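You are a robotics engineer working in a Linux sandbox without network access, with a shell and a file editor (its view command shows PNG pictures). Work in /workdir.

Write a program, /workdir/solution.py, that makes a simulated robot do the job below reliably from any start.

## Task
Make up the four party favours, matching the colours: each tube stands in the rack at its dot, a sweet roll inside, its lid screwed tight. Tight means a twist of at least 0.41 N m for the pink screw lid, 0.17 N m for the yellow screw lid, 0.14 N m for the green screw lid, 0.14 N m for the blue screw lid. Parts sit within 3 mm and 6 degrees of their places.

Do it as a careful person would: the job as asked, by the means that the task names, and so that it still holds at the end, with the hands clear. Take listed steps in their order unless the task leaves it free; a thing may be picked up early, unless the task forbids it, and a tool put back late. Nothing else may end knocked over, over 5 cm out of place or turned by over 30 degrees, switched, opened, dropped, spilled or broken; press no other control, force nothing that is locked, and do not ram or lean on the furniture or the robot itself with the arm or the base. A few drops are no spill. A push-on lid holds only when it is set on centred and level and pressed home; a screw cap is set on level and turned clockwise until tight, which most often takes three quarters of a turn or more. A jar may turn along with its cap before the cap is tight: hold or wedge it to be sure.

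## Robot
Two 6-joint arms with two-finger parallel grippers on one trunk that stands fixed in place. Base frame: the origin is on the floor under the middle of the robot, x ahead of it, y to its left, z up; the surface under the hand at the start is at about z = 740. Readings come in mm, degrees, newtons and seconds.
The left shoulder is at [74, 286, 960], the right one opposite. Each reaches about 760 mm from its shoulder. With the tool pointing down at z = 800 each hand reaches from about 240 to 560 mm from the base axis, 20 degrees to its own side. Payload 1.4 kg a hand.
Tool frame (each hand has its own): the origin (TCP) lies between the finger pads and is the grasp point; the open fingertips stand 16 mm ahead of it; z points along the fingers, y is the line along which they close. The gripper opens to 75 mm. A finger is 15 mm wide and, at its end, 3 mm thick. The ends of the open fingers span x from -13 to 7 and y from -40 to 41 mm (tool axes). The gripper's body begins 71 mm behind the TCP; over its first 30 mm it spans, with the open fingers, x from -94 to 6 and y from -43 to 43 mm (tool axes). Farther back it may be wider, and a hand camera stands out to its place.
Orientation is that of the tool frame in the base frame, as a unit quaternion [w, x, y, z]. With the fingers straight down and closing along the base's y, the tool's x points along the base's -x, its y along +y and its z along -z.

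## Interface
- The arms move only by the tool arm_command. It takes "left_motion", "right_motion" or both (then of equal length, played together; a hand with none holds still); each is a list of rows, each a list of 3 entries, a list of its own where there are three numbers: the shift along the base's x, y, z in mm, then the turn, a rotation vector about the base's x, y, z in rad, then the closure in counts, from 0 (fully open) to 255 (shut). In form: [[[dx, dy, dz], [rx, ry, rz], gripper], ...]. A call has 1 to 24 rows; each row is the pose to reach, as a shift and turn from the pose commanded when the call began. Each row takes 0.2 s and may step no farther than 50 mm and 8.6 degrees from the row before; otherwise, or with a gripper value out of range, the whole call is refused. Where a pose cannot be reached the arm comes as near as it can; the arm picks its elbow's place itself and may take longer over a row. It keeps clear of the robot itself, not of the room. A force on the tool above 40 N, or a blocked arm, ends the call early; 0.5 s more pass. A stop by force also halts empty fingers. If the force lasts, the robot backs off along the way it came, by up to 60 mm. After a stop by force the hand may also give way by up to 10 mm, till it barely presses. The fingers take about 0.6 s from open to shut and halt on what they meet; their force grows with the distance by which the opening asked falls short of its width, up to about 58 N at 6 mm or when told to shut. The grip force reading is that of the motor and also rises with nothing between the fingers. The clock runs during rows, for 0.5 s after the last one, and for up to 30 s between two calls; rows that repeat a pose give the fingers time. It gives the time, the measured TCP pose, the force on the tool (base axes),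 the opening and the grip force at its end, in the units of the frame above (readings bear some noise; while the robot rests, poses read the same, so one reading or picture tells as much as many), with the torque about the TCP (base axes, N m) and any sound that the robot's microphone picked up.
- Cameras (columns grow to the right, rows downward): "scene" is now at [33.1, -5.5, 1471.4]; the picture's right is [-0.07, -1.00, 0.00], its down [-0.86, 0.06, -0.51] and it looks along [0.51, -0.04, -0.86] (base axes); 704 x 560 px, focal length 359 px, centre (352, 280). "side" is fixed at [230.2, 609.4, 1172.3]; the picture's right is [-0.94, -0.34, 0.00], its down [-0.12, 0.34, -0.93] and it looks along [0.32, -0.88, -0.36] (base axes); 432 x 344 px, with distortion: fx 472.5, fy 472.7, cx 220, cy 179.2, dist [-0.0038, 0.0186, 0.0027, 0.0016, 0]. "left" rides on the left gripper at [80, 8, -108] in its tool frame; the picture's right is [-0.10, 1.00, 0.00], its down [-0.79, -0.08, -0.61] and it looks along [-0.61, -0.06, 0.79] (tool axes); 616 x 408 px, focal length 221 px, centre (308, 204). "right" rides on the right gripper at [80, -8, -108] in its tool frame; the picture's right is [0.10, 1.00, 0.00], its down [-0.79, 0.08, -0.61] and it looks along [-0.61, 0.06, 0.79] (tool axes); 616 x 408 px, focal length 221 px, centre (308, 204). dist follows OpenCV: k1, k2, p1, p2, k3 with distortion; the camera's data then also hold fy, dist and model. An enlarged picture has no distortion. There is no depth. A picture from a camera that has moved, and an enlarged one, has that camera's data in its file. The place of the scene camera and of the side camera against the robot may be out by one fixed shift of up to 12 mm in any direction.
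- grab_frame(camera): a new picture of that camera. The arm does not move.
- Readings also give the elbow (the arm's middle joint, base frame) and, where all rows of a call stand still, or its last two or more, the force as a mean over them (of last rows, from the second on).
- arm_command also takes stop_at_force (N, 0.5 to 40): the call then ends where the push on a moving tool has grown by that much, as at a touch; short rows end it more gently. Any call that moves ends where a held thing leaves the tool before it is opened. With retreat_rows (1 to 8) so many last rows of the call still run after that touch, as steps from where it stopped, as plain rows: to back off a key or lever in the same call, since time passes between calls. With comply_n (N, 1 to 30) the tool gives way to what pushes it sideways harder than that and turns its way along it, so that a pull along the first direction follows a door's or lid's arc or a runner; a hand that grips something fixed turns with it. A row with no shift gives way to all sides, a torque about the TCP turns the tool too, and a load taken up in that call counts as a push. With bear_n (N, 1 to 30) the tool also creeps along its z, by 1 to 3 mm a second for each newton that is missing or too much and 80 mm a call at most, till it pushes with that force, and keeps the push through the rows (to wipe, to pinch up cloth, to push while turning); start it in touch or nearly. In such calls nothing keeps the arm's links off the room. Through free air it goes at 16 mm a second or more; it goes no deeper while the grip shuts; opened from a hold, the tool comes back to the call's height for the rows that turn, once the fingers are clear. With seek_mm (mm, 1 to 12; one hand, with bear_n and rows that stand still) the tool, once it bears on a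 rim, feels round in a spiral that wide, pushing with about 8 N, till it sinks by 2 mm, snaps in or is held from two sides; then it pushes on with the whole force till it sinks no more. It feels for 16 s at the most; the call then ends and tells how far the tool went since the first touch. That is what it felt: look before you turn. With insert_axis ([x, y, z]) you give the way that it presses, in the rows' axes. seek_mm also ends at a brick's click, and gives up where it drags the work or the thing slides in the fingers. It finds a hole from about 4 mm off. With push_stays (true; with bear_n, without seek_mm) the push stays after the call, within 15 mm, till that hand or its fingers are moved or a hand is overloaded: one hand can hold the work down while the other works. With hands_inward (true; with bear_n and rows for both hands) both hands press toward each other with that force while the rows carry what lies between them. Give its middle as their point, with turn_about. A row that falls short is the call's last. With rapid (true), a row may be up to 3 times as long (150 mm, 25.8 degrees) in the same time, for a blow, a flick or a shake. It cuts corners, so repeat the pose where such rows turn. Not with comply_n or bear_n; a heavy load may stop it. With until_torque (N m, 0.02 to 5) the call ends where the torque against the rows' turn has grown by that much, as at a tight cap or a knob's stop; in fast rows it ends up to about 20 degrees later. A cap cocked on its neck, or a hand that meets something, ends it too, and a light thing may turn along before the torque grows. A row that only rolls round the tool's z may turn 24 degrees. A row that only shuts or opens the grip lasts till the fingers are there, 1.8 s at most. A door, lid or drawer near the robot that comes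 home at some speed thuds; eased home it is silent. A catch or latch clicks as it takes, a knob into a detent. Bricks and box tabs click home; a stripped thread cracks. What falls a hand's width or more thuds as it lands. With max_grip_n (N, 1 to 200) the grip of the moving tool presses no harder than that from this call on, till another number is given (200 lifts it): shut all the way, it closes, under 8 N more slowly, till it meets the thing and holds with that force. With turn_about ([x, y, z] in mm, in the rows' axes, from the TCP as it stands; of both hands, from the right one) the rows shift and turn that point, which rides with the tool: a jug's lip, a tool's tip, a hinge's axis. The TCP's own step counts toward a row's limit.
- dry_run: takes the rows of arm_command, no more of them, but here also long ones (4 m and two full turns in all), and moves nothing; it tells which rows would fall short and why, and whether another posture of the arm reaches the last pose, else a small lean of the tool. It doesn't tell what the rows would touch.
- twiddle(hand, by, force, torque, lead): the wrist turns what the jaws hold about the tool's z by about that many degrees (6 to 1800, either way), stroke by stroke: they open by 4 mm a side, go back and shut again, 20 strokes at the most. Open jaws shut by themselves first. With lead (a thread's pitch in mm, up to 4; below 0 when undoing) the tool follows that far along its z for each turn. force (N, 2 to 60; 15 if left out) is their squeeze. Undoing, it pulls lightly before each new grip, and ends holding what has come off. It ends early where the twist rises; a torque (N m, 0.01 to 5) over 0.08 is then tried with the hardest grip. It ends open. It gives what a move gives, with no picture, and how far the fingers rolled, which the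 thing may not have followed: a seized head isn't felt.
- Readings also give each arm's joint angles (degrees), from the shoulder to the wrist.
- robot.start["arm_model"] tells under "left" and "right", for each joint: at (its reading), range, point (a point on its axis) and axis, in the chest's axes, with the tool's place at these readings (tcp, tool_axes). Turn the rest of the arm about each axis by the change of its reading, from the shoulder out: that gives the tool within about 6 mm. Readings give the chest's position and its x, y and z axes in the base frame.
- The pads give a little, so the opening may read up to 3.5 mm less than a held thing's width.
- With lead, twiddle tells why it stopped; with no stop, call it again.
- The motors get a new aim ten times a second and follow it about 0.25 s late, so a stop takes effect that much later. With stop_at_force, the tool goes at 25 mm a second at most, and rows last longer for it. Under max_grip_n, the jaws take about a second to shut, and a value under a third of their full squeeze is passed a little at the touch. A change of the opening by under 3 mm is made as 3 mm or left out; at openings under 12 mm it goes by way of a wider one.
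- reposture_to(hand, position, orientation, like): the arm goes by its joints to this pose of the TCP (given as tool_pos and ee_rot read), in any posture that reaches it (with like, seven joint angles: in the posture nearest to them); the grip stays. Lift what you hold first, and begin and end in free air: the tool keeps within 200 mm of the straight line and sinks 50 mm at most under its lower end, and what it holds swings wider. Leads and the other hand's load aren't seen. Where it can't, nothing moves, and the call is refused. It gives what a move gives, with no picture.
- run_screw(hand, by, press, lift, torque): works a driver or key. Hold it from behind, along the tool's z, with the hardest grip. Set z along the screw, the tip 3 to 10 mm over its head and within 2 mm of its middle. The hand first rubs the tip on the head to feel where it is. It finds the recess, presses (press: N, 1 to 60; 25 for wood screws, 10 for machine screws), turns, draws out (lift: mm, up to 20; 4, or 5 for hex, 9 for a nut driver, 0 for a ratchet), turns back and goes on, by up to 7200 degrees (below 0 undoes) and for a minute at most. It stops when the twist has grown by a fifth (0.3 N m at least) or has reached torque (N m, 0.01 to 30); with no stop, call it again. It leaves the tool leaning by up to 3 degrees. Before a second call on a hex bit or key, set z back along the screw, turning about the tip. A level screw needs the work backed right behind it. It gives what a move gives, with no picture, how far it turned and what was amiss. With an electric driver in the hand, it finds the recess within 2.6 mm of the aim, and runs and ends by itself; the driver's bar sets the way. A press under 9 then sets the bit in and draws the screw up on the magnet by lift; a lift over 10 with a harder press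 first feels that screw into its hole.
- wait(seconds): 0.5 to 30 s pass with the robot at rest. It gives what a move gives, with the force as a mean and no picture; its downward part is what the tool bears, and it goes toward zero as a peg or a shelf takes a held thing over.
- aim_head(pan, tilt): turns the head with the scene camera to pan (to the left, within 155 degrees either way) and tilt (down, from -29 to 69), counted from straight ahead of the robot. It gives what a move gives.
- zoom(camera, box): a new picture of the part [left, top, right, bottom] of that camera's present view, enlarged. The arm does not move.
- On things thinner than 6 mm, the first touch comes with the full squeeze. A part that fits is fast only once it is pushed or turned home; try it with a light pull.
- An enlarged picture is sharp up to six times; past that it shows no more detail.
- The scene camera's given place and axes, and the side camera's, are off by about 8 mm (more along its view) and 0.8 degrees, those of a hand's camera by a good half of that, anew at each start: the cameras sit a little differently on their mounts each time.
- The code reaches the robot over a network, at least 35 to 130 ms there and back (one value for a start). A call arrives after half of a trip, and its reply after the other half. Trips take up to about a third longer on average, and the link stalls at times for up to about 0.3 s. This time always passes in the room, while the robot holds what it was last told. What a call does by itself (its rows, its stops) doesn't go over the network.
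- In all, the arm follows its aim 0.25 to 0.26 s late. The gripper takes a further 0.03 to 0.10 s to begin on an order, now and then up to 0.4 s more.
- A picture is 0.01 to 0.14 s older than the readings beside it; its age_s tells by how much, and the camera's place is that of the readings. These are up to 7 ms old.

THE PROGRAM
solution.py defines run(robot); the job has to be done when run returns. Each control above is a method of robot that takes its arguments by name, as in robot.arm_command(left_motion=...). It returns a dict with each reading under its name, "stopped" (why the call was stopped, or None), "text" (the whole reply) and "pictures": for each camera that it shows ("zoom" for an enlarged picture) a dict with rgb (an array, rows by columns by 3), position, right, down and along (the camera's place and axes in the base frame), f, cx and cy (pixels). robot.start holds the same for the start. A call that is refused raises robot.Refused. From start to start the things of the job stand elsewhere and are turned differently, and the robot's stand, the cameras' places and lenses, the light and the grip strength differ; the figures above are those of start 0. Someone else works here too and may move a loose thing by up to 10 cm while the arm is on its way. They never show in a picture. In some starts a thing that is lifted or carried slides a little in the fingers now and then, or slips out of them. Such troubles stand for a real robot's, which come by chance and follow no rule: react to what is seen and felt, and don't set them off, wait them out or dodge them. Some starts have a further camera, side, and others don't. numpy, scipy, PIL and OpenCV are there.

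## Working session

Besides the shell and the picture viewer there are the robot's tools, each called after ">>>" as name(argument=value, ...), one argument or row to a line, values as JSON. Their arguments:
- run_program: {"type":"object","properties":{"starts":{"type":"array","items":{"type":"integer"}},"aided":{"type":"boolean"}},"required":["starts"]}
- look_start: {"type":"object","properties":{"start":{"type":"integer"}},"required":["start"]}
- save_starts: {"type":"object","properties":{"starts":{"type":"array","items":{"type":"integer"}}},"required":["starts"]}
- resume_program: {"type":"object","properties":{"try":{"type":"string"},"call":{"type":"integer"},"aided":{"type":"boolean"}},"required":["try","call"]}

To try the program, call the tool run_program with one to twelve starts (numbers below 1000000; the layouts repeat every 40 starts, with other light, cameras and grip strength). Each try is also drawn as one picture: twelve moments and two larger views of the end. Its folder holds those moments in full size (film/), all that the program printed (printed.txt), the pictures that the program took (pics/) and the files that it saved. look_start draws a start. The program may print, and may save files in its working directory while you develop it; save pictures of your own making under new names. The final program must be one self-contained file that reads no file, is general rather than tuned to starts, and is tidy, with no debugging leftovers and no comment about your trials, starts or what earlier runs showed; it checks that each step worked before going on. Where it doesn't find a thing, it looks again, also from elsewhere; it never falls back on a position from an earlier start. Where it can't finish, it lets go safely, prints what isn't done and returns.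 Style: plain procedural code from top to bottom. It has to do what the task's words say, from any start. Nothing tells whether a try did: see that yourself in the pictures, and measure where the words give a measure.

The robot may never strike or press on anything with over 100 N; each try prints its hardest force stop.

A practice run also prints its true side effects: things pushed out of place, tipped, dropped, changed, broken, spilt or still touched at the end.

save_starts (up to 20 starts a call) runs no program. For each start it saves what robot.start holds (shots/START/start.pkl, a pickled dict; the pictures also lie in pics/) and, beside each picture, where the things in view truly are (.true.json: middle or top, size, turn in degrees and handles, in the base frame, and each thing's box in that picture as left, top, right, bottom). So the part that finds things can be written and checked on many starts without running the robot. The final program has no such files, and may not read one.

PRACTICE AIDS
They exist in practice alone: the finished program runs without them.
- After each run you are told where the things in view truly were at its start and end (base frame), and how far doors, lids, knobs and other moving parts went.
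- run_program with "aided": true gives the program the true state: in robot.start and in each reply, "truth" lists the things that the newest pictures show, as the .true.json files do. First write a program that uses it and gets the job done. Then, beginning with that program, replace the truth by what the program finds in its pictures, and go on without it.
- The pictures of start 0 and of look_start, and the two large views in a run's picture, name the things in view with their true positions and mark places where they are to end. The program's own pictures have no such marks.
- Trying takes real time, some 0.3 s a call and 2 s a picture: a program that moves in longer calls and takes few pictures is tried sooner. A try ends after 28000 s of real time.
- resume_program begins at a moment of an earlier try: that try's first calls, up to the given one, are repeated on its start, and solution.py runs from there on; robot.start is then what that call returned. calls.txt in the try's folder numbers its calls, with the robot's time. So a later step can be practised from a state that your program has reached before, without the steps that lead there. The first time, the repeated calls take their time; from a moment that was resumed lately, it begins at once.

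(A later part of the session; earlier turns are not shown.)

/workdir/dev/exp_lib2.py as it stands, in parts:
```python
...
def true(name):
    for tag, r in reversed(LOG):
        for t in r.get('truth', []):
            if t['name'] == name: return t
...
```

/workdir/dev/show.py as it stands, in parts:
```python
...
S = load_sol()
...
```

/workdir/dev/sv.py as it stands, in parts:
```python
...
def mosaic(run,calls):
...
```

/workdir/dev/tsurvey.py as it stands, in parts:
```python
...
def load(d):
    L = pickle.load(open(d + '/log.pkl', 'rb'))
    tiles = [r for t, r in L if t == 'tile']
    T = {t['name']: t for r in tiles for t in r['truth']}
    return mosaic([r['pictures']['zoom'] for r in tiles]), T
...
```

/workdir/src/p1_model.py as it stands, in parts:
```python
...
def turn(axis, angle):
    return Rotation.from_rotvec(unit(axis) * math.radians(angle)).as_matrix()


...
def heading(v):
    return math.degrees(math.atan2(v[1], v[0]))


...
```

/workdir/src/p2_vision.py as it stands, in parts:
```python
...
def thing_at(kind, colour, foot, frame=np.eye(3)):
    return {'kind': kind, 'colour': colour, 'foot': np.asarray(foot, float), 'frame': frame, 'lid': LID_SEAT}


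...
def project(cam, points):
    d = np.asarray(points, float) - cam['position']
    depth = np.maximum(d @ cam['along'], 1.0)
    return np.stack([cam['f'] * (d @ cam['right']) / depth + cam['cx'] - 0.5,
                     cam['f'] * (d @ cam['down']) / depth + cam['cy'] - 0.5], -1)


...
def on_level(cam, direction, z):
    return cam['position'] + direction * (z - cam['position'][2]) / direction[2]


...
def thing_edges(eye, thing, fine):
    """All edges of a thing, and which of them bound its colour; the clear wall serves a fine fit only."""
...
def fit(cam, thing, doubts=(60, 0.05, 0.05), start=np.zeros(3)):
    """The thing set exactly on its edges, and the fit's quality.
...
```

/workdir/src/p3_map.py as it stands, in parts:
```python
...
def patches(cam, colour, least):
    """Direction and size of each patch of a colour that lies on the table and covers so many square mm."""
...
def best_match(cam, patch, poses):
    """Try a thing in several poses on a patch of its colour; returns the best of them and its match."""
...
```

```bash
cd /workdir; cat src/p5_motion.py
```

```text
# ---------------------------------------------------------------- moving and looking

NOW = {}
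HANDS = {}
SIGHTINGS = []


def reading(hand):
    w, x, y, z = NOW[hand + '_ee_rot']
    return np.array(NOW[hand + '_tool_pos'], float), Rotation.from_quat([x, y, z, w]).as_matrix()


def tool(hand):
    return on_map(hand, *reading(hand))


def gap(hand):
    return NOW[hand + '_finger_gap']


def require(condition, trouble):
    """Break off the present step unless the condition holds."""
    if not condition:
        raise RuntimeError(trouble)


def play(robot, hand, poses, **options):
    """Send poses as rows. They count from where the hand has got to, which takes out the sag of the arm."""
    (p0, R0), *aims = (as_read(hand, *pose) for pose in [tool(hand), *poses])
    rows = [[(p - p0).tolist(), Rotation.from_matrix(R @ R0.T).as_rotvec().tolist(), HANDS[hand]['closure']] for p, R in aims]
    NOW.update(robot.arm_command(**{hand + '_motion': rows}, **options))
    for holder, state in HANDS.items():
        if state['load'] and gap(holder) < state['width'] - 6:
            state['load'] = None
            require(False, 'it slipped out of the fingers')
    return NOW['stopped']


def try_move(robot, hand, p, R, step=42, **options):
    """Go to a pose, easing in and out; returns why the arm stopped short, if it did."""
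    for _ in range(6):
        start = tool(hand)
        poses = sweep(hand, start, (p, R), np.linspace(0, 1, 9))
        length = sum(max(np.linalg.norm(b[0] - a[0]) / step, np.degrees(Rotation.from_matrix(b[1] @ a[1].T).magnitude()) / 7.2)
                     for a, b in zip(poses, poses[1:]))
        count = int(length * math.pi / 2) + 1
        shares = 0.5 - 0.5 * np.cos(np.linspace(0, math.pi, min(count, 22) + 1)[1:])
        poses = sweep(hand, start, (p, R), shares * min(1.0, 22 / count))
        stopped = play(robot, hand, poses + poses[-1:], **options)
        if stopped or count <= 22:
            return stopped
    return None


def move(robot, hand, p, R, within=None, **options):
    """Go to a pose, and correct what the arm's friction leaves till it is within so many mm."""
    for _ in range(3 if within else 1):
        stopped = try_move(robot, hand, p, R, **options)
        require(not stopped, f'the {hand} hand was stopped: {stopped}')
        if within and np.linalg.norm(tool(hand)[0] - p) < within:
            break
    require(not within or np.linalg.norm(tool(hand)[0] - p) < within + 5, f'the {hand} hand fell short')


def edge_to(robot, hand, p, R):
    """Go to a pose nearby, always arriving from the same side so as to take up the play in the gears."""
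    aside = 5 * unit(np.cross(UP, p - shoulder(hand))) + 3 * UP
    if np.linalg.norm(tool(hand)[0] - p) > 12 or not np.allclose(R, tool(hand)[1], atol=0.05):
        move(robot, hand, p + aside, R, step=12)
    stopped = play(robot, hand, [(p + share * aside, R) for share in (1, 1, 0.66, 0.33, 0, 0)])
    require(not stopped, f'the {hand} hand was stopped: {stopped}')


def shift_by(robot, hand, offset, **options):
    p, R = tool(hand)
    move(robot, hand, p + offset, R, **options)


def set_gap(robot, hand, width):
    HANDS[hand].update(closure=int(round(255 * (1 - min(width, 75) / 75))), load=None)
    play(robot, hand, [tool(hand)] * 2)


def squeeze(robot, hand, thing, force, width):
    """Shut the fingers on a thing, check its width and note how it lies in the hand."""
    HANDS[hand].update(closure=255, width=width)
    play(robot, hand, [tool(hand)] * 3, max_grip_n=force)
    require(abs(gap(hand) + 1 - width) < 4, 'the grip has the wrong width')
    p, R = tool(hand)
    axis = thing['frame'][:, 2]
    spin = onto(axis, unit(axis - (axis @ R[:, 1]) * R[:, 1]))
    take(hand, {**thing, 'foot': p + spin @ (thing['foot'] - p), 'frame': spin @ thing['frame']})


def take(hand, thing):
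    p, R = tool(hand)
    HANDS[hand]['load'] = {**thing, 'foot': R.T @ (thing['foot'] - p), 'frame': R.T @ thing['frame']}


def held(hand):
    """The hand's load where it is now."""
    p, R = tool(hand)
    load = HANDS[hand]['load']
    return {**load, 'foot': p + R @ load['foot'], 'frame': R @ load['frame']}


def pose_to_stand(hand, foot, axis, R):
    """The tool pose, with axes near R, at which the hand's load stands at foot along axis."""
    load = HANDS[hand]['load']
    R = onto(R @ load['frame'][:, 2], axis) @ R
    return foot - R @ load['foot'], R


def travel(robot, world, hand, p, R, *ignored):
    """Go to a pose over whatever stands in the way."""
    load = HANDS[hand]['load']
    points = np.vstack([hand_points(gap(hand))] + ([body_points(load)] if load else []))
    for waypoint in plan_path(world, hand, tool(hand), (p, R), points, *ignored):
        if np.linalg.norm(waypoint[0] - tool(hand)[0]) > 4 or not np.allclose(waypoint[1], tool(hand)[1], atol=0.03):
            move(robot, hand, *waypoint, step=28 if load else 42)


def park(robot, world, hand):
    """Take a hand out of the scene camera's view."""
    p, R = on_map(hand, np.array([250.0, 430.0 * SIDE[hand], 1020.0]), attitude(0, 0))
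    if np.linalg.norm(tool(hand)[0] - p) > 30:
        if world:
            travel(robot, world, hand, p, R)
        else:
            move(robot, hand, p, R)


def zoom(robot, camera, box):
    picture = robot.zoom(camera=camera, box=[float(side) for side in box])['pictures']['zoom']
    return {key: picture[key] if key == 'rgb' else np.array(picture[key], float)
            for key in ('rgb', 'position', 'right', 'down', 'along', 'f', 'cx', 'cy')}


def look(robot, hand, points, margin):
    """A picture from a hand's camera, enlarged to show the points with a margin in mm."""
    lens = robot.start['pictures'][hand]
    place = mounted(hand, *tool(hand), HANDS[hand]['mount'])
    view = {**lens, **place}
    size = np.array(lens['rgb'].shape[1::-1], float)
    pixels = np.clip(project(view, points), 0, size)
    scale = pixels_per_mm(view, np.mean(points, 0))
    extent = np.ptp(pixels, axis=0) + 2 * margin * scale
    half = size / 2 * np.clip(max(*(extent / size), scale / 4.5), 1 / 6, 1)
    centre = np.clip((pixels.min(0) + pixels.max(0)) / 2, half, size - half)
    return develop({**zoom(robot, hand, [*(centre - half), *(centre + half)]), **place})


def hide_others(cam, thing, *ignored):
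    """The picture without the mapped things that may stand in front of this one."""
    def depth(other):
        return (middle(other) - cam['position']) @ unit(middle(thing) - cam['position'])

    names = [name(other) for other in (thing, *ignored)]
    return hide(cam, *(body_points(other) for other in NOW['loose'] if name(other) not in names
                       and (middle(other) - cam['position']) @ cam['along'] > 20
                       and (thing['kind'] == 'rack' or depth(other) < depth(thing))))


def locate(cam, thing, within, lean):
    """The thing as a hand's camera shows it, within so many mm and degrees of where it is expected."""
    best, doubts = (thing, 0.0), (within / 5, 1 + within / 10, lean)
    template = {**thing, 'kind': 'tube'} if thing['kind'] == 'filled' else thing
    for place, match in [*itertools.islice(spots(cam, template, within), 3), spot(cam, template, 0)]:
        seen = {**thing, 'foot': place['foot']}
        for _ in range(2):
            if match > 0.2 and best[1] < 0.8:
                seen, quality = fit(recolour(cam, seen), thing, doubts, middle(seen) - middle(thing))
                quality -= 0.02 * (((middle(seen) - middle(thing)) / np.array(doubts)[[0, 0, 1]]) ** 2).sum()
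                best = max(best, (seen, quality), key=lambda result: result[1])
    locate.last, locate.q = best
    require(best[1] > 0.4, f"the {name(thing)} isn't where it was")
    return best[0]


def see(robot, hand, thing, within, lean=1.0):
    return locate(hide_others(look(robot, hand, body_points(thing), within + 6), thing), thing, within, lean)


def learn(hand, mapped, seen):
    """Reckon the arms' errors anew with this sighting of a mapped thing; returns it as it then appears."""
    p, R = tool(hand)
    axis = seen['frame'][:, 2]
    effects = error_effects(hand, *reading(hand), middle(seen) - p)
    effects[3:] = np.cross(effects[3:].T, axis).T
    miss = np.append(middle(mapped) - middle(seen), mapped['frame'][:, 2] - axis)
    lean = 5 if not upright(mapped) else 1.5 if mapped['kind'] in ('lid', 'roll', 'rack') else 0.5
    noise = np.array([3.5, 3.5, 2, *np.radians([lean] * 3)])
    SIGHTINGS.append((effects / noise[:, None], (miss + effects @ ERRORS) / noise))
    A, b = (np.array(column) for column in zip(*SIGHTINGS))
    for _ in range(10):
        weighted = A / (1 + ((b - A @ ERRORS) ** 2).sum(1) / 15)[:, None, None]
        ERRORS[:] = np.linalg.solve(np.vstack(weighted).T @ np.vstack(A) + np.diag(ERROR_SIZES ** -2.0),
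                                    np.vstack(weighted).T @ b.ravel())
    q, S = tool(hand)
    return {**seen, 'foot': q + S @ R.T @ (seen['foot'] - p), 'frame': S @ R.T @ seen['frame']}


def learn_arm(robot, hand):
    """Sight the nearest mapped things from some high poses, so as to know the arm's errors before it works."""
    side = SIDE[hand]
    for x, y, z, yaw, tilt in ((270, 200, 980, -30, 0), (350, 40, 950, -10, 10), (430, 130, 960, -45, 30)):
        move(robot, hand, *on_map(hand, np.array([x, y * side, z], float), attitude(yaw * side, tilt)))
        eye = mounted(hand, *tool(hand), HANDS[hand]['mount'])
        ahead = [thing for thing in NOW['loose'] if angle_between(middle(thing) - eye['position'], eye['along']) < 35]
        for thing in sorted(ahead, key=lambda thing: (thing['kind'] != 'tube', np.linalg.norm(middle(thing) - eye['position'])))[:3]:
            with contextlib.suppress(RuntimeError):
                learn(hand, thing, see(robot, hand, thing, 80, 5))
    park(robot, None, hand)


def calibrate(robot, hand):
    """Measure how the hand's camera sits, against its own fingers over the pale table."""
    side, results = SIDE[hand], []
    set_gap(robot, hand, 75)
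    for y, yaw, tilt in ((230, -50, 0), (200, -20, 0), (230, -30, 45)):
        move(robot, hand, np.array([270.0, y * side, 980.0]), attitude(yaw * side, tilt))
        results.append(fit_mount(hand, develop(zoom(robot, hand, [178, 110, 438, 282])), gap(hand)))
        if results[-1][1] > 0.65:
            break
    HANDS[hand]['mount'] = max(results, key=lambda result: result[1])[0]


def scene_picture(robot, columns):
    """The table as one large picture, joined from enlarged parts of the scene camera's view."""
    lens = NOW['scene']
    corners = [[x, y, z] for x, z in ((AREA[0, 0] + 20, TABLE), (AREA[1, 0] - 20, TABLE + 90)) for y in AREA[:, 1] * 0.92]
    size = np.array(lens['rgb'].shape[1::-1], float)
    pixels = np.clip(project(lens, corners), 0, size)
    low, extent = pixels.min(0), np.ptp(pixels, axis=0)
    rows = columns - 1
    tile = size * max(extent[0] / columns / size[0], extent[1] / rows / size[1]) * (1.02 if rows > 1 else 1)
    cam = None
    for y, x in itertools.product(np.linspace(0, extent[1] - tile[1], rows), np.linspace(0, extent[0] - tile[0], columns)):
        corner = np.clip(low + [x, y], 0, size - tile)
        part = zoom(robot, 'scene', [*corner, *(corner + tile)])
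        cam = cam or {**part, 'rgb': np.zeros((*(extent * size / tile)[::-1].astype(int), 3), np.uint8)}
        warp = np.array([[1, 0, cam['cx'] - part['cx']], [0, 1, cam['cy'] - part['cy']]])
        cv2.warpAffine(part['rgb'], warp, cam['rgb'].shape[1::-1], cam['rgb'], borderMode=cv2.BORDER_TRANSPARENT)
    return develop(cam)


def view_from_hand(robot, world, hand):
    """A picture of the table from a raised hand."""
    p = np.array([270.0, 150.0 * SIDE[hand], 1000.0])
    move(robot, hand, *on_map(hand, p, attitude(0, 0)))
    cam = look(robot, hand, [p + [200, 0, -250]], 1000)
    park(robot, world, hand)
    return cam


def survey(robot, old, tight, troubled):
    """Map the table with the hands out of the way; what isn't plain is sought closer up, then from the hands."""
    for hand in SIDE:
        park(robot, old, hand)
    rack, parts, scene = old and old['rack'], {colour: {} for colour in COLOURS}, None
    for columns, hand in ((2, None), (3, None), (0, 'right'), (0, 'left')):
        cam = view_from_hand(robot, old, hand) if hand else scene_picture(robot, columns)
        scene = scene or cam
        if not (rack and hand):
            rack = find_rack(cam, rack)
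        for colour in COLOURS:
            if rack and least_trust(parts[colour]) < 0.4:
                fallen = troubled or old and not all(upright(thing) for thing in old['parts'][colour].values())
                found = find_parts(cam, colour, rack, STAGES[2:] if colour in tight else STAGES, fallen)
                parts[colour] = max(parts[colour], found, key=least_trust)
        if min(least_trust(found) for found in parts.values()) >= (0.3 if columns > 2 else 0.4):
            break
    require(rack, "the rack isn't to be seen")
    world = {'rack': rack, 'parts': parts}
    world['foreign'], world['room'] = map_table(scene, all_things(world))
    NOW['loose'] = all_things(world)[1:]
    return world
```

```bash
cd /workdir; cat src/p6_job.py
```

```text
# ---------------------------------------------------------------- the steps of the job

def first_sight(hand, mapped, seen):
    """Learn from the first sighting of a mapped thing; the step's plan holds only if it hasn't been moved."""
    seen = learn(hand, mapped, seen)
    require(np.linalg.norm(middle(seen) - middle(mapped)) < 22, f"the {name(mapped)} isn't where the map has it")
    return seen


def over(thing, R, clear):
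    """The grasp pose, raised till the fingertips are so far above the thing."""
    p = grasp_point(thing, R)
    tips = p[2] + min((R @ [x, 0, 16])[2] for x in (-6, 8))
    return p + UP * (body_points(thing)[:, 2].max() + clear - tips), R


def approach(robot, world, hand, thing, R):
    """Bring the open hand just above a mapped thing; returns it as seen, and the tool's axes set true to it."""
    set_gap(robot, hand, opening(thing['kind'], 90 - angle_between(thing['frame'][:, 2], R[:, 1])))
    travel(robot, world, hand, *over(thing, R, 30))
    seen = first_sight(hand, thing, see(robot, hand, thing, 40, 2))
    R = onto(thing['frame'][:, 2], seen['frame'][:, 2]) @ R
    move(robot, hand, *over(seen, R, 8))
    return seen, R


def close_in(robot, hand, thing, R, force):
    """From just above a thing, make sure that it keeps still, come down round it and grip it."""
    for _ in range(4):
        before, thing = thing, see(robot, hand, thing, 20)
        R = onto(before['frame'][:, 2], thing['frame'][:, 2]) @ R
        if np.linalg.norm(over(thing, R, 8)[0] - tool(hand)[0]) > 4:
            move(robot, hand, *over(thing, R, 8))
        if np.linalg.norm(middle(thing) - middle(before)) < 6:
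            move(robot, hand, grasp_point(thing, R), R, 1.8, stop_at_force=20)
            HANDS[hand]['origin'] = None
            squeeze(robot, hand, thing, force, 2 * BULK[thing['kind']][0])
            return thing
    require(False, f'the {name(thing)} is moving')


def check_load(robot, hand):
    """See how the load hangs; where the picture doesn't tell, the fingers still feel that it is there."""
    with contextlib.suppress(RuntimeError):
        take(hand, see(robot, hand, held(hand), 14, 4))


def lift(robot, hand, mapped, height):
    HANDS[hand]['origin'] = mapped
    shift_by(robot, hand, height * UP, step=15)
    check_load(robot, hand)


def let_go(robot, hand):
    """Open the fingers and draw them up off the load."""
    thing = held(hand)
    set_gap(robot, hand, opening(thing['kind']) - 4)
    R = tool(hand)[1]
    shift_by(robot, hand, UP * (over(thing, R, 25)[0] - grasp_point(thing, R))[2], step=20)
    return thing


def lower_till_touch(robot, hand, depth):
    """Go down till the load bears on something, at most so far."""
    p, R = tool(hand)
    for _ in range(6):
        stopped = try_move(robot, hand, p - depth * UP, R, 5, stop_at_force=6)
        before = tool(hand)[0][2]
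        try_move(robot, hand, tool(hand)[0] - 4 * UP, R, 2)
        if before - tool(hand)[0][2] < 2:
            try_move(robot, hand, tool(hand)[0] + 3 * UP, R, 2)
            return
        if not stopped:
            break
    require(False, 'nothing bears the load')


def set_on_table(robot, world, hand, there, R):
    """Carry the load to a free spot and leave it there."""
    foot, axis = there['foot'], there['frame'][:, 2]
    travel(robot, world, hand, *pose_to_stand(hand, foot + 30 * UP, axis, R), there)
    check_load(robot, hand)
    move(robot, hand, *pose_to_stand(hand, foot + 18 * UP, axis, R), 5)
    lower_till_touch(robot, hand, 45)
    let_go(robot, hand)


def put_down(robot, world, hand):
    """Put a lifted load back, or on the nearest free spot that the hand can reach as it holds it."""
    origin, load = HANDS[hand]['origin'], held(hand)
    axis = HANDS[hand]['load']['frame'][:, 2]
    tilt = math.degrees(math.atan2(-axis[0], -axis[2]))
    shift_by(robot, hand, UP * np.clip(TABLE + 110 - load['foot'][2], 0, 35), step=15)
    for place in [origin['foot'] * [1, 1, 0] + TABLE * UP] + free_spots(world, origin, load['foot']):
        for there in resting_poses(world, origin, place, -55 < tilt < 78):
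            _, room, R = best_grasp(world, hand, there, tilt)
            if room > 2:
                return set_on_table(robot, world, hand, there, R)
    lower_till_touch(robot, hand, 200)
    let_go(robot, hand)


def sight_both(robot, hand, target, within=12):
    """Measure the load and its target in one picture; returns the target."""
    load = held(hand)
    mouth, axis = socket(target, load['colour'])
    around = mouth + np.array([[-50, -70, 0], [50, 70, 0]]) if target['kind'] == 'rack' else body_points(target)
    cam = look(robot, hand, np.vstack([body_points(load), around]), within * (4 if target['kind'] == 'rack' else 1))
    if load['kind'] != 'roll' or (load['foot'] - mouth) @ axis > -15:
        with contextlib.suppress(RuntimeError):
            take(hand, locate(cam, load, 14, 4))
        cam = hide(cam, body_points(held(hand)))
    return locate(hide_others(cam, target, load), target, within, within / 15)


def offset_from(hand, target):
    """Where the load's foot is from the target's opening, in the target's axes."""
    return (held(hand)['foot'] - socket(target, HANDS[hand]['load']['colour'])[0]) @ target['frame']


def line_up(robot, hand, target, R, height, tolerance, nudge=0.0):
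    """Bring the load's foot to a height over the target's opening till the camera shows it centred."""
    for attempt in range(7):
        mouth, axis = socket(target, HANDS[hand]['load']['colour'])
        aim = height * axis + nudge * unit(np.cross(R[:, 1], axis))
        edge_to(robot, hand, *pose_to_stand(hand, mouth + aim, axis, R))
        target = sight_both(robot, hand, target)
        miss = offset_from(hand, target) - aim @ target['frame']
        if math.hypot(*miss[:2]) < tolerance + 0.15 * attempt and abs(miss[2]) < 3:
            return target
    require(False, f"the load won't line up with the {target['kind']}")


def bring_over(robot, world, plan):
    """Carry the load over its target, sight that and come nearer."""
    hand, target = plan['hand'], plan['target']
    mouth = socket(target, plan['thing']['colour'])[0]
    travel(robot, world, hand, *pose_to_stand(hand, mouth + HOVER * UP, UP, plan['end']), plan['thing'])
    seen = first_sight(hand, target, sight_both(robot, hand, target, 30))
    return line_up(robot, hand, seen, plan['end'], 12, 4.0)


def sink(robot, hand, target, depth):
    """Lower the load's foot so far past the target's opening; returns the target, and whether the load went freely."""
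    p, R = tool(hand)
    goal = p - (offset_from(hand, target)[2] + depth) * target['frame'][:, 2]
    move(robot, hand, goal, R, step=4)
    target, load = sight_both(robot, hand, target), held(hand)
    miss = offset_from(hand, target) + [0, 0, depth]
    return target, (max(miss[2], (tool(hand)[0] - goal)[2]) < 3.5 and math.hypot(*miss[:2]) < (5 if load['kind'] == 'roll' else 3)
                    and angle_between(load['frame'][:, 2], target['frame'][:, 2]) < 6)


def engage(robot, hand, target, R, tolerance, depths):
    """Sink the load on or into its target by stages; where it catches on the rim, lift it and try beside that."""
    for nudge in (0, 0, 1.2, -1.2, 2.2, -2.2):
        target = line_up(robot, hand, target, R, 4.5, tolerance, nudge)
        for depth in depths:
            target, free = sink(robot, hand, target, depth)
            if not free:
                break
        else:
            return target
        shift_by(robot, hand, (10 - offset_from(hand, target)[2]) * UP, step=10)
        target = sight_both(robot, hand, target)
    require(False, f"the load catches on the {target['kind']}")


def put_roll_in(robot, hand, tube, R):
    """Lower the roll into the middle of the tube till the fingertips are just above the rim."""
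    tube = engage(robot, hand, tube, R, 1.2, [8])
    load = HANDS[hand]['load']
    tips = min((np.array([x, 0, 16]) - load['foot']) @ load['frame'][:, 2] for x in (-6, 8))
    for depth in (tips - 8, tips - 4, tips - 4, tips - 4):
        shift_by(robot, hand, -tube['frame'] @ (offset_from(hand, tube) + [0, 0, depth]), step=8)
        tube = sight_both(robot, hand, tube)
        miss = offset_from(hand, tube) + [0, 0, tips - 4]
        if math.hypot(*miss[:2]) < 1.0 and miss[2] < 2.5:
            break
    require(offset_from(hand, tube)[2] < -30, "the roll won't go in")


def transfer(robot, world, plan):
    """Pick a thing up and put it where the plan says."""
    hand, thing = plan['hand'], plan['thing']
    close_in(robot, hand, *approach(robot, world, hand, thing, plan['start']), GRIP[thing['kind']][1])
    lift(robot, hand, thing, 22)
    if plan['target'] is None:
        set_on_table(robot, world, hand, plan['there'], plan['end'])
        return
    target = bring_over(robot, world, plan)
    if thing['kind'] == 'roll':
        put_roll_in(robot, hand, target, plan['end'])
    else:
        depth = BULK['tube'][1] - LID_REST if thing['kind'] == 'lid' else RACK_TOP - HOLE_FLOOR
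        engage(robot, hand, target, plan['end'], 0.6, [7, depth])
    let_go(robot, hand)


def screw_down(robot, world, hand, favour):
    """Run the lid down its thread while pressing the tube on the table; ends gripping the lid."""
    first, last = stroke_yaws(hand, favour['foot'])
    seen, R = approach(robot, world, hand, favour, attitude(first, 0))
    for stroke in range(7):
        seen = close_in(robot, hand, seen, R, GRIP['capped'][1])
        if seen['lid'] < LID_SEAT + (0.9 if stroke < 3 else 2):
            return
        p, R = tool(hand)
        angles = np.linspace(0, first - last, 20)
        press = max(7, 13 * (np.linalg.norm((p - shoulder(hand))[:2]) / 442) ** 1.5)
        stopped = play(robot, hand, [(p - press / 2 * UP, R)] + [(p - press * UP, turn(R[:, 2], angle) @ R) for angle in angles]
                       + [(p - share * press * UP, turn(R[:, 2], angles[-1]) @ R) for share in (0.5, 0.1, 0.1)])
        require(not stopped, f'the lid would not turn: {stopped}')
        set_gap(robot, hand, opening('capped'))
        move(robot, hand, over(seen, R, 14)[0], tool(hand)[1])
        move(robot, hand, *over(seen, R, 8))
    require(False, "the lid won't go down its thread")


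def twist_on(hand):
    """The twist between the two hands."""
    return (NOW[hand + '_wrist_torque'][2] - NOW[OTHER[hand] + '_wrist_torque'][2]) / 2


def hold_from_side(robot, hand, favour, R):
    """Grip the foot of a favour that hangs in the other hand."""
    set_gap(robot, hand, 62)
    p = point_on(favour, HOLD_HEIGHT)
    inner = p - 230 * unit(R[:, 2] * [1, 1, 0])
    move(robot, hand, np.array([inner[0], inner[1], 1000.0]), attitude(heading(R[:, 2]), 35))
    HANDS[hand]['beside'] = True
    move(robot, hand, p - 70 * R[:, 2], R)
    for back, within in ((32, 45), (2, 12)):
        favour = see(robot, hand, favour, within, within / 12)
        true = onto(UP, favour['frame'][:, 2]) @ R
        move(robot, hand, point_on(favour, HOLD_HEIGHT) - back * true[:, 2], true, 1.5, step=15)
    squeeze(robot, hand, favour, 200, 2 * BULK['tube'][0])


def tighten(robot, hand, colour, span):
    """Turn the lid against the other hand, stroke by stroke, till the twist shows that it is tight."""
    R_first, straining = tool(hand)[1], 0
    for _ in range(8):
        favour = held(hand)
        squeeze(robot, hand, favour, 200, 2 * BULK['lid'][0])
        p, R = tool(hand)
        for _ in range(60):
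            turned = np.degrees(Rotation.from_matrix(tool(hand)[1] @ R.T).as_rotvec() @ R[:, 2])
            if turned > span - 6:
                break
            step = 3 if twist_on(hand) > 0.1 else 7
            play(robot, hand, [(p, turn(R[:, 2], turned + angle) @ R) for angle in (step / 2, step, step)])
            straining += twist_on(hand) > TIGHT[colour] + 0.05
            if twist_on(hand) > TIGHT[colour] + 0.19 or straining > 14:
                return
        set_gap(robot, hand, opening('capped') - 4)
        move(robot, hand, p, R_first)
        favour = see(robot, hand, favour, 16, 3)
        R = onto(-R_first[:, 2], favour['frame'][:, 2]) @ R_first
        move(robot, hand, grasp_point(favour, R), R, 1.5)
        take(hand, favour)
    require(False, "the lid won't get tight")


def release_side(robot, hand):
    """Open the hand that holds from the side and draw it back."""
    set_gap(robot, hand, 62)
    p, R = tool(hand)
    move(robot, hand, p - 70 * R[:, 2], R)
    HANDS[hand]['beside'] = False
    inner = p - 230 * unit(R[:, 2] * [1, 1, 0])
    move(robot, hand, np.array([inner[0], inner[1], 1000.0]), attitude(heading(R[:, 2]), 35))
    park(robot, None, hand)


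def close_favour(robot, world, hand, favour, tight):
    """Screw a resting lid down, tighten it in the air and stand the favour back."""
    meeting = plan_meeting(world, hand, favour)
    require(meeting, 'there is no room for both hands')
    screw_down(robot, world, hand, favour)
    lift(robot, hand, favour, 32)
    first, last = meeting['yaws']
    travel(robot, world, hand, *pose_to_stand(hand, meeting['foot'], held(hand)['frame'][:, 2], attitude(first, 0)), favour)
    other = OTHER[hand]
    hold_from_side(robot, other, held(hand), meeting['side'])
    tighten(robot, hand, favour['colour'], first - last)
    tight.add(favour['colour'])
    release_side(robot, other)
    put_down(robot, world, hand)


def clear_hands(robot, world):
    """After a step has been broken off: put down what the hands hold and draw them clear."""
    for hand in SIDE:
        if HANDS[hand]['beside']:
            top = OTHER[hand]
            if HANDS[hand]['load'] and not HANDS[top]['load']:
                favour, HANDS[hand]['load'] = held(hand), None
                squeeze(robot, top, favour, GRIP['capped'][1], 2 * BULK['lid'][0])
            release_side(robot, hand)
    for hand in SIDE:
        if HANDS[hand]['load'] and HANDS[hand]['origin']:
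            put_down(robot, world, hand)
        elif tool(hand)[0][2] < 900 or HANDS[hand]['load']:
            if HANDS[hand]['closure'] == 255:
                set_gap(robot, hand, HANDS[hand]['width'] + 12)
            move(robot, hand, *raised(hand, tool(hand), tool(hand)[0][2] + 40), step=20)


# ---------------------------------------------------------------- choosing what to do

def next_step(world, colour, tight):
    """The next step for one colour, as a plan with its clearance."""
    parts, rack = world['parts'][colour], world['rack']
    for thing in parts.values():
        if not upright(thing):
            return plan_stand_up(world, thing)
    if colour in tight:
        return plan_transfer(world, parts['capped'], thing_at('capped', colour, hole(rack, colour)), rack)
    tube = parts.get('tube') or parts.get('filled') or parts['capped']
    hand = screwing_hand(world, tube)
    if 'capped' in parts:
        return {'room': ROOMY, 'hand': hand, 'screw': tube} if hand else NO_PLAN
    if not hand:
        return plan_move_aside(world, tube, screwing_hand)
    kind, height = ('roll', 30) if 'roll' in parts else ('lid', LID_REST)
    return plan_transfer(world, parts[kind], thing_at(kind, colour, point_on(tube, height)), tube)


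def make_room(world, colour, tight):
    """A step that moves one of the colour's parts, or a neighbour, so that its next step has room."""
    def suits(world, there):
        plan = next_step(world, colour, tight)
        return plan['room'] >= ROOMY and ('screw' in plan or plan['target'] or name(plan['thing']) != name(there))

    def distance(thing):
        return min(np.linalg.norm(thing['foot'] - part['foot']) for part in world['parts'][colour].values())

    loose = [thing for owner, parts in world['parts'].items() for kind, thing in parts.items()
             if upright(thing) and kind != 'racked' and (kind != 'capped' or owner in tight)]
    for thing in sorted(loose, key=distance)[:7]:
        if thing['colour'] == colour or suits(changed(world, {**thing, 'foot': -UP}), thing):
            plan = plan_move_aside(world, thing, suits, spacing=70)
            if plan['room'] >= 5:
                return plan
    return NO_PLAN


def choose_step(world, tight, efforts):
    """The step that has room, for the favour that is furthest on and has given the least trouble."""
    parts = world['parts']
    waiting = [colour for colour in COLOURS if parts[colour] and 'racked' not in parts[colour] and efforts[colour] < 24]
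    best = NO_PLAN
    for planner in (next_step, make_room):
        for colour in sorted(waiting, key=lambda colour: (efforts[colour] // 8, len(parts[colour]))):
            best = max(best, {**planner(world, colour, tight), 'colour': colour}, key=lambda plan: plan['room'])
            if best['room'] >= (ROOMY if planner is next_step else 5):
                return best
        if best['room'] >= 5:
            break
    return best if best['room'] > 1 else None


def run(robot):
    NOW.update(robot.start)
    SIGHTINGS.clear()
    FAILED_GRASPS.clear()
    ERRORS[:] = 0
    for hand in SIDE:
        HANDS[hand] = {'closure': 0, 'load': None, 'width': 0, 'origin': None, 'beside': False, 'mount': np.zeros(6)}
    for hand in sorted(SIDE, key=lambda hand: abs(tool(hand)[0][1])):
        calibrate(robot, hand)
        park(robot, None, hand)
    NOW.update(robot.aim_head(pan=0, tilt=60))
    NOW['scene'] = robot.grab_frame(camera='scene')['pictures']['scene']

    world, tight, efforts, troubled = None, set(), dict.fromkeys(COLOURS, 0), False
    for _ in range(70):
        plan = None
        try:
            clear_hands(robot, world)
            world, troubled = survey(robot, world, tight, troubled), False
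            if not SIGHTINGS:
                for hand in SIDE:
                    learn_arm(robot, hand)
            plan = choose_step(world, tight, efforts)
            if not plan:
                break
            efforts[plan['colour']] += 1
            if 'screw' in plan:
                close_favour(robot, world, plan['hand'], plan['screw'], tight)
            else:
                transfer(robot, world, plan)
        except (RuntimeError, robot.Refused) as trouble:
            print(f'{trouble}; looking again')
            troubled = True
            if plan and 'thing' in plan:
                FAILED_GRASPS.extend((name(plan['thing']), plan[end]) for end in ('start', 'end'))

    undone = [colour for colour in COLOURS if colour not in tight or 'racked' not in world['parts'][colour]]
    print('Not finished: ' + ', '.join(undone) if undone else 'All four favours are tight and stand in the rack.')
```

```bash
cd /workdir; cat src/dbg.py; cat dev/sv.py; cat dev/show.py; cat dev/lg.py; cat dev/ed.py; cat build.sh; ls runs runs/022_start50
```

```text
# ================= development logging (not part of the final program)
import pickle as _pickle, time as _time, traceback as _tb
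np.set_printoptions(precision=1, suppress=True, linewidth=250)
_D = {'n': 0, 'truth': {}, 'calls': 0, 'log': []}
_G = globals()
_NAMES = {'lid': 'screw lid', 'roll': 'sweet roll', 'tube': 'banded tube'}
def _wrap(name):
    def deco(f):
        orig = _G[name]
        _G[name] = lambda *a, **k: f(orig, *a, **k)
    return deco
class _Robot:
    def __init__(self, r): self._r = r; self.start = r.start; self.Refused = r.Refused
    def __getattr__(self, name):
        f = getattr(self._r, name)
        def g(**k):
            _D['calls'] += 1
            r = f(**k)
            for t in r.get('truth', []): _D['truth'][t['name']] = {**t, 'call': _D['calls']}
            return r
        return g
def _tell(colour):
    T = _D['truth']
    if T and colour in COLOURS:
        return ' | '.join('%s %s y%s t%s' % (k, [int(v) for v in T[colour + ' ' + n]['centre']], int(T[colour + ' ' + n]['yaw']), T[colour + ' ' + n]['tilt']) for k, n in _NAMES.items() if colour + ' ' + n in T and T[colour + ' ' + n]['call'] == _D['calls'])
    return ''
@_wrap('play')
def _(orig, robot, hand, poses, **o):
    try:
        return orig(robot, hand, poses, **o)
    finally:
        p, R = tool(hand)
        print('  #%d %.1f %s n%d' % (_D['calls'], NOW['clock'], hand[0], len(poses)), p, 'err', p - poses[-1][0], '%.1f' % np.degrees(Rotation.from_matrix(R @ poses[-1][1].T).magnitude()), 'j6 %d' % NOW[hand + '_joint angles'][6], 'F', np.array(NOW[hand + '_wrist_force']), 'Tz', NOW[hand + '_wrist_torque'][2], NOW[OTHER[hand] + '_wrist_torque'][2], 'gap', gap(hand), NOW[hand + '_grasp_force'], o or '', NOW['stopped'] or '', *[l for l in NOW['text'].split('\n') if 'reach' in l or 'sound' in l or 'heard' in l or 'itself' in l])
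@_wrap('locate')
def _(orig, cam, thing, within, lean):
    try: return orig(cam, thing, within, lean)
    finally:
        s, q = locate.last, locate.q
        print('    fit #%d %s %s q%.2f' % (_D['calls'], s['colour'], s['kind'], q), s['foot'], 'moved', middle(s) - middle(thing), 'lean', np.degrees(s['frame'][:2, 2]), 'lid %.1f' % s['lid'] if s['kind'] == 'capped' else '', _tell(s['colour']))
        _D['log'].append((_D['calls'], {k: cam[k] for k in ('position', 'right', 'down', 'along', 'f', 'cx', 'cy')}, thing, s, q, dict(_D['truth']), (within, lean)))
@_wrap('learn')
def _(orig, hand, mapped, seen):
    r = orig(hand, mapped, seen); print('    learn', hand[0], name(mapped), middle(seen) - middle(mapped), '->', middle(r) - middle(mapped), np.degrees(r['frame'][:2, 2])); return r
@_wrap('sink')
def _(orig, *a):
    r = orig(*a); print('    sunk', a[3], 'free' if r[1] else 'CAUGHT'); return r
@_wrap('sight_both')
def _(orig, *a):
    r = orig(*a); print('    both:', (held(a[1])['foot'] - socket(r, held(a[1])['colour'])[0]) @ r['frame']); return r
@_wrap('survey')
def _(orig, *a):
    w = orig(*a)
    print('SURVEY #%d' % _D['calls'], 'rack', w['rack']['foot'][:2], *['%s:%s' % (c[0], ','.join('%s%s%s%.2f' % (k[:3], '' if upright(t) else '/%d' % heading(t['frame'][:, 2]), t['foot'][:2].astype(int), t['trust']) for k, t in w['parts'][c].items())) for c in COLOURS])
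    for c in COLOURS:
        if _D['truth'] and (len(w['parts'][c]) < 3 and 'racked' not in w['parts'][c] or a[3]): print('   true', c, ' | '.join('%s %s y%s t%s' % (k, [int(v) for v in t['centre']], int(t['yaw']), t['tilt']) for k, n in _NAMES.items() for t in [_D['truth'].get(c + ' ' + n)] if t))
    return w
@_wrap('choose_step')
def _(orig, *a):
    p = orig(*a)
    if p: print('STEP', p['colour'], p['hand'], 'room %.0f' % p['room'], *(['screw'] if 'screw' in p else [p['thing']['kind'], '->', p['target'] and p['target']['kind'], p['there']['foot'], 'tilt %.0f' % angle_between(p['end'][:, 2], -UP)]))
    return p
for _name in ('approach', 'close_in', 'lift', 'let_go', 'lower_till_touch', 'bring_over', 'line_up', 'sink', 'screw_down', 'hold_from_side', 'tighten', 'release_side', 'put_down', 'set_on_table'):
    def _say(orig, *a, _name=_name, **k):
        print(' >', _name); return orig(*a, **k)
    _wrap(_name)(_say)
@_wrap('require')
def _(orig, c, t):
    if not c: print('TROUBLE #%d' % _D['calls'], t); _D.setdefault('troubles', []).append('#%d %s' % (_D['calls'], t))
    if len(_D.get('troubles', [])) > _D.get('most', 10): raise KeyboardInterrupt
    return orig(c, t)
_run = run
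def run(robot):
    import sys, io, contextlib
    out = io.StringIO(); t0 = _time.time()
    try:
        with contextlib.redirect_stdout(out):
            try: _run(_Robot(robot))
            except KeyboardInterrupt: print('too many troubles')
            except Exception: print(_tb.format_exc())
    finally:
        open('log.txt', 'w').write(out.getvalue())
        print('errors', ERRORS[:6], ERRORS[15:21], ERRORS[30:]); _pickle.dump((_D['log'], HANDS, ERRORS), open('fits.pkl', 'wb'))
        print('troubles:', _D.get('troubles'), 'real %.0f s' % (_time.time() - t0)); print(*out.getvalue().strip().split('\n')[-1:])
# scene pictures of a run
from show import *
import json, time
np.set_printoptions(precision=1,suppress=True,linewidth=200)
def part(run,call):
    f=zoom_files(run)[call]; j=json.load(open(f[:-4]+'.json')); return f,j
def mosaic(run,calls):
    parts=[]
    for c in calls:
        f,j=part(run,c); parts.append({**{k:np.array(j[k],float) for k in ('position','right','down','along','f','cx','cy')},'rgb':picture(run,c)})
    a=parts[0]; h,w=a['rgb'].shape[:2]
    W=int(max(a['cx']-p['cx'] for p in parts)+w); H=int(max(a['cy']-p['cy'] for p in parts)+h)
    rgb=np.zeros((H,W,3),np.uint8)
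    for p in parts: cv2.warpAffine(p['rgb'],np.array([[1,0,a['cx']-p['cx']],[0,1,a['cy']-p['cy']]]),(W,H),rgb,borderMode=cv2.BORDER_TRANSPARENT)
    return S.develop({**a,'rgb':rgb})
def tell(P): return ' '.join('%s%s%s t%.2f'%(k,'' if S.upright(t) else '/%d'%S.heading(t['frame'][:,2]),S.point_on(t,S.BULK[t['kind']][1]/2)[:2].astype(int),t.get('trust',1)) for k,t in P.items())
if __name__=='__main__':
    run='/workdir/runs/018_start46'; print(part(run,208)[1])
# show.py run cols scale call...   -> dev/m.png with fitted edges
import sys, glob, pickle, re, cv2, numpy as np
sys.path.insert(0, '/workdir')
import importlib.util
def load_sol():
    src = ''.join(open(f).read() for f in sorted(glob.glob('/workdir/src/p[1-9]_*.py')))
    import types
    m = types.ModuleType('sol'); exec(compile(src, 'sol', 'exec'), m.__dict__); return m
S = load_sol()
def zoom_files(run):
    files = sorted(glob.glob(run + '/pics/*_zoom.png'), key=lambda f: int(f.split('/')[-1].split('_')[0]))
    calls = [int(l.split()[0].strip(':.')) for l in open(run + '/calls.txt') if re.search(r'\bzoom\b', l)]
    return dict(zip(calls, files))
def picture(run, call):
    return cv2.imread(zoom_files(run)[call])[:, :, ::-1].copy()
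if __name__ == '__main__':
    run = glob.glob('/workdir/runs/' + sys.argv[1] + '*')[0]
    cols, sc = int(sys.argv[2]), float(sys.argv[3])
    log = pickle.load(open(run + '/fits.pkl', 'rb'))[0]
    ims = []
    for c in sys.argv[4:]:
        plain = c.endswith('p'); c = int(c.rstrip('p'))
        im = picture(run, c)[:, :, ::-1].copy()
        k = sc * 616 / im.shape[1]
        im = cv2.resize(im, None, fx=k, fy=k, interpolation=cv2.INTER_AREA)
        last = {}
        for call, cam, exp, seen, q, truth, *_ in log:
            if call == c and not plain: last[seen['kind']] = (cam, seen, q)
        for cam, seen, q in last.values():
            for u in S.project(cam, S.thing_edges(cam['position'], seen, True)[0]):
                cv2.circle(im, tuple(int(v) for v in np.clip((u + .5) * k, -9999, 9999)), 1, (0, 0, 255), -1)
        cv2.putText(im, str(c), (5, 18), 0, 0.6, (0, 255, 255), 2)
        canvas = np.zeros((int(sc * 410), int(sc * 617), 3), np.uint8); h = min(canvas.shape[0], im.shape[0]); canvas[:h, :im.shape[1]] = im[:h]
        ims.append(canvas)
    while len(ims) % cols: ims.append(ims[0] * 0)
    cv2.imwrite('/workdir/dev/m.png', np.vstack([np.hstack(ims[i:i + cols]) for i in range(0, len(ims), cols)]))
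# lg.py run from to  : compact log between calls
import sys,glob,re
run=glob.glob('/workdir/runs/'+sys.argv[1]+'*')[0]; a,b=int(sys.argv[2]),int(sys.argv[3]); skip=sys.argv[4] if len(sys.argv)>4 else None
n=0; prev=None
for l in open(run+'/log.txt'):
    m=re.search(r'#(\d+)',l)
    if m: n=int(m.group(1))
    if a<=n<=b and not (skip and re.search(skip,l)):
        l=re.sub(r'\s+',' ',l.strip()).replace('[ ','[').replace(' ]',']').replace("'",'')
        print(l[:230])
def sub(p, a, b, n=1):
    p = '/workdir/src/' + p
    s = open(p).read(); assert s.count(a) >= 1, a; open(p, 'w').write(s.replace(a, b) if n == 0 else s.replace(a, b, n))
def block(p, start, end, new):
    p = '/workdir/src/' + p
    s = open(p).read(); a = s.index(start); b = s.index(end, a + 1) if end else len(s)
    open(p, 'w').write(s[:a] + new + s[b:])
#!/bin/bash
# build.sh [dbg]
cd /workdir
cat src/p[1-9]_*.py > solution.py
if [ "$1" = dbg ]; then cat src/dbg.py >> solution.py; [ -n "$2" ] && cat $2 >> solution.py; fi
python3 -m py_compile solution.py && wc -l solution.py
runs:
018_start41
018_start42
018_start43
018_start44
018_start45
018_start46
019_start46
020_start46
021_start40
021_start41
021_start42
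021_start43
021_start44
021_start45
021_start46
021_start47
022_start41
022_start48
022_start49
022_start50
022_start51
022_start52
022_start53
022_start54

runs/022_start50:
calls.txt
film
film.png
fits.pkl
log.txt
pics
printed.txt
solution.py
```

```bash
cd /workdir/dev; export OMP_NUM_THREADS=1 OPENBLAS_NUM_THREADS=1; cat > t10.py <<'EOF'
from sv import *
run='/workdir/runs/022_start54'
cam=mosaic(run,[11,12])
print(cam['rgb'].shape)
poses = [S.thing_at('rack', 'brown', [0, 0, S.TABLE], S.turn(S.UP, yaw)) for yaw in range(0, 180, 6)]
for patch in S.patches(cam,'brown',6000):
    r,m=S.best_match(cam,patch,poses); print(S.on_level(cam,patch[0],770),patch[1],r['foot'],S.heading(r['frame'][:,0]),m, S.fit(cam,r)[1])
cv2.imwrite('m.png',cv2.resize(np.vstack([cam['image'][:,:,::-1],np.repeat(cam['brown'][:,:,None]*255,3,2)]),None,fx=.7,fy=.7,interpolation=cv2.INTER_AREA))
EOF
python3 t10.py; grep -i rack ../shots/14/pics/*scene*.true.json | head -3; python3 - <<'EOF'
import json,glob
for f in glob.glob('/workdir/shots/14/pics/*scene*.true.json'):
    for t in json.load(open(f)): 
        if 'rack' in t['name']: print(t)
EOF
```

```text
(560, 947, 3)
[ 299.6 -254.6  770. ] 258.07930375977963 [ 226.1 -285.3  740. ] 126.0 0.15795542299747467 0.023728813559322035
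[542.3 -38.6 770. ] 141.56615045461393 [551.4 -72.4 740. ] 89.99999999999999 0.5657117962837219 0.18088737201365188
[189.9 -45.5 770. ] 100.33765731697349 [ 175.2 -117.3  740. ] 89.99999999999999 0.22035333514213562 0.06465517241379311
{"time_s": 0.0, "things": [{"name": "brown favour rack", "centre": [566.0, -47.0, 757.0], "size": [270.0, 72.0, 34.0], "yaw": -93.0, "tilt": 0, "foot_top_z": [740.0, 774.0], "box": [296, 219, 349, 249]}, {"name": "pink banded tube", "centre": [303.0, -2.0, 785.0], "size": [34.0, 34.0, 90.0], "yaw": 153.0, "tilt": 0, "foot_top_z": [740.0, 830.0], "box": [329, 303, 345, 330]}, {"name": "pink sweet roll", "centre": [403.0, -245.0, 778.0], "size": [21.0, 21.0, 76.0], "yaw": 49.0, "tilt": 0, "foot_top_z": [740.0, 816.0]}, {"name": "yellow banded tube", "centre": [487.0, 124.0, 785.0], "size": [34.0, 34.0, 90.0], "yaw": 177.0, "tilt": 0, "foot_top_z": [740.0, 830.0], "box": [277, 256, 292, 270]}, {"name": "yellow sweet roll", "centre": [338.0, -168.0, 778.0], "size": [21.0, 21.0, 76.0], "yaw": 173.0, "tilt": 0, "foot_top_z": [740.0, 816.0], "box": [398, 287, 410, 308]}, {"name": "green banded tube", "centre": [276.0, 131.0, 785.0], "size": [34.0, 34.0, 90.0], "yaw": 90.0, "tilt": 0, "foot_top_z": [740.0, 830.0], "box": [269, 320, 291, 346]}, {"name": "green sweet roll", "centre": [444.0, -177.0, 778.0], "size": [21.0, 21.0, 76.0], "yaw": 20.0, "tilt": 0, "foot_top_z": [740.0, 816.0]}, {"name": "blue banded tube", "centre": [411.0, 118.0, 785.0], "size": [34.0, 34.0, 90.0], "yaw": 130.0, "tilt": 0, "foot_top_z": [740.0, 830.0], "box": [275, 267, 295, 295]}, {"name": "blue sweet roll", "centre": [300.0, -237.0, 778.0], "size": [21.0, 21.0, 76.0], "yaw": 168.0, "tilt": 0, "foot_top_z": [740.0, 816.0]}, {"name": "pink screw lid", "centre": [452.0, -112.0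, 749.0], "size": [41.0, 41.0, 18.0], "yaw": -62.0, "tilt": 0, "foot_top_z": [740.0, 758.0], "box": [367, 259, 381, 275]}, {"name": "yellow screw lid", "centre": [452.0, 14.0, 749.0], "size": [41.0, 41.0, 18.0], "yaw": -113.0, "tilt": 0, "foot_top_z": [740.0, 758.0], "box": [319, 263, 335, 279]}, {"name": "green screw lid", "centre": [344.0, -103.0, 749.0], "size": [41.0, 41.0, 18.0], "yaw": -113.0, "tilt": 0, "foot_top_z": [740.0, 758.0], "box": [368, 295, 385, 312]}, {"name": "blue screw lid", "centre": [381.0, 39.0, 749.0], "size": [41.0, 41.0, 18.0], "yaw": 173.0, "tilt": 0, "foot_top_z": [740.0, 758.0], "box": [311, 287, 328, 304]}, {"name": "pink soap box", "centre": [358.0, 260.0, 756.0], "size": [52.0, 86.0, 32.0], "yaw": -90.0, "tilt": 0, "foot_top_z": [740.0, 772.0], "box": [216, 292, 244, 331]}, {"name": "blue yo-yo box", "centre": [343.0, 355.0, 758.0], "size": [56.0, 56.0, 36.0], "yaw": -90.0, "tilt": 0, "foot_top_z": [740.0, 776.0], "box": [173, 307, 206, 335]}, {"name": "green crayon box", "centre": [463.0, 325.0, 753.0], "size": [98.0, 48.0, 26.0], "yaw": -90.0, "tilt": 0, "foot_top_z": [740.0, 766.0], "box": [187, 266, 230, 290]}]}[ WARN:0@1.222] global loadsave.cpp:1063 imwrite_ Unsupported depth image for selected encoder is fallbacked to CV_8U.
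Traceback (most recent call last):
  File "<stdin>", line 4, in <module>
TypeError: string indices must be integers, not 'str'
```

View /workdir/dev/m.png

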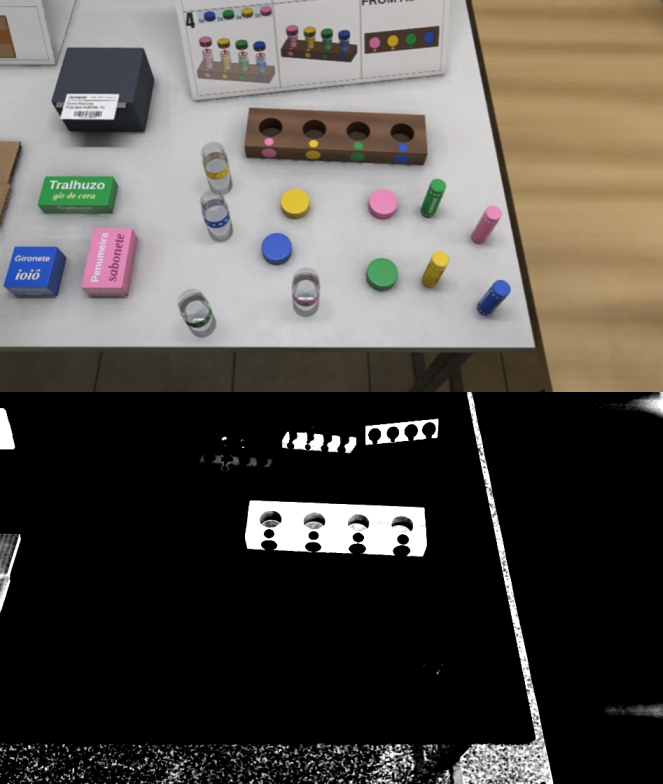

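```bash
cd /workdir/dev; export OMP_NUM_THREADS=1 OPENBLAS_NUM_THREADS=1; cat > t10.py <<'EOF'
from sv import *
run='/workdir/runs/022_start54'
cam=mosaic(run,[11,12])
print({k:cam[k] for k in ('position','f','cx','cy')})
poses = [S.thing_at('rack', 'brown', [0, 0, S.TABLE], S.turn(S.UP, yaw)) for yaw in range(0, 180, 6)]
patch=S.patches(cam,'brown',6000)[1]
for p in poses[12:19]:
    r,m=S.best_match(cam,patch,[p]); print(r['foot'],S.heading(r['frame'][:,0]),m)
r,m=S.best_match(cam,patch,poses)
im=np.clip(cam['image'][:,:,::-1],0,255).astype(np.uint8).copy()
for u in S.project(cam,S.thing_edges(cam['position'],r,False)[0]): cv2.circle(im,tuple(int(v) for v in u),1,(0,0,255),-1)
cv2.imwrite('m.png',cv2.resize(im[100:300,300:700],None,fx=2,fy=2))
EOF
python3 t10.py
```

```text
{'position': array([  31.7,    0.2, 1469.9]), 'f': array(803.), 'cx': array(442.8), 'cy': array(281.8)}
[549.3  -8.4 740. ] 72.0 0.344606876373291
[557.3  -4.4 740. ] 78.0 0.39748290181159973
[553.4 -38.4 740. ] 84.0 0.5598242282867432
[551.4 -72.4 740. ] 89.99999999999999 0.5657117962837219
[555.4 -74.4 740. ] 96.00000000000001 0.41804832220077515
[547.4 -74.4 740. ] 102.0 0.36441364884376526
[559.4 -72.4 740. ] 108.0 0.32758277654647827
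```

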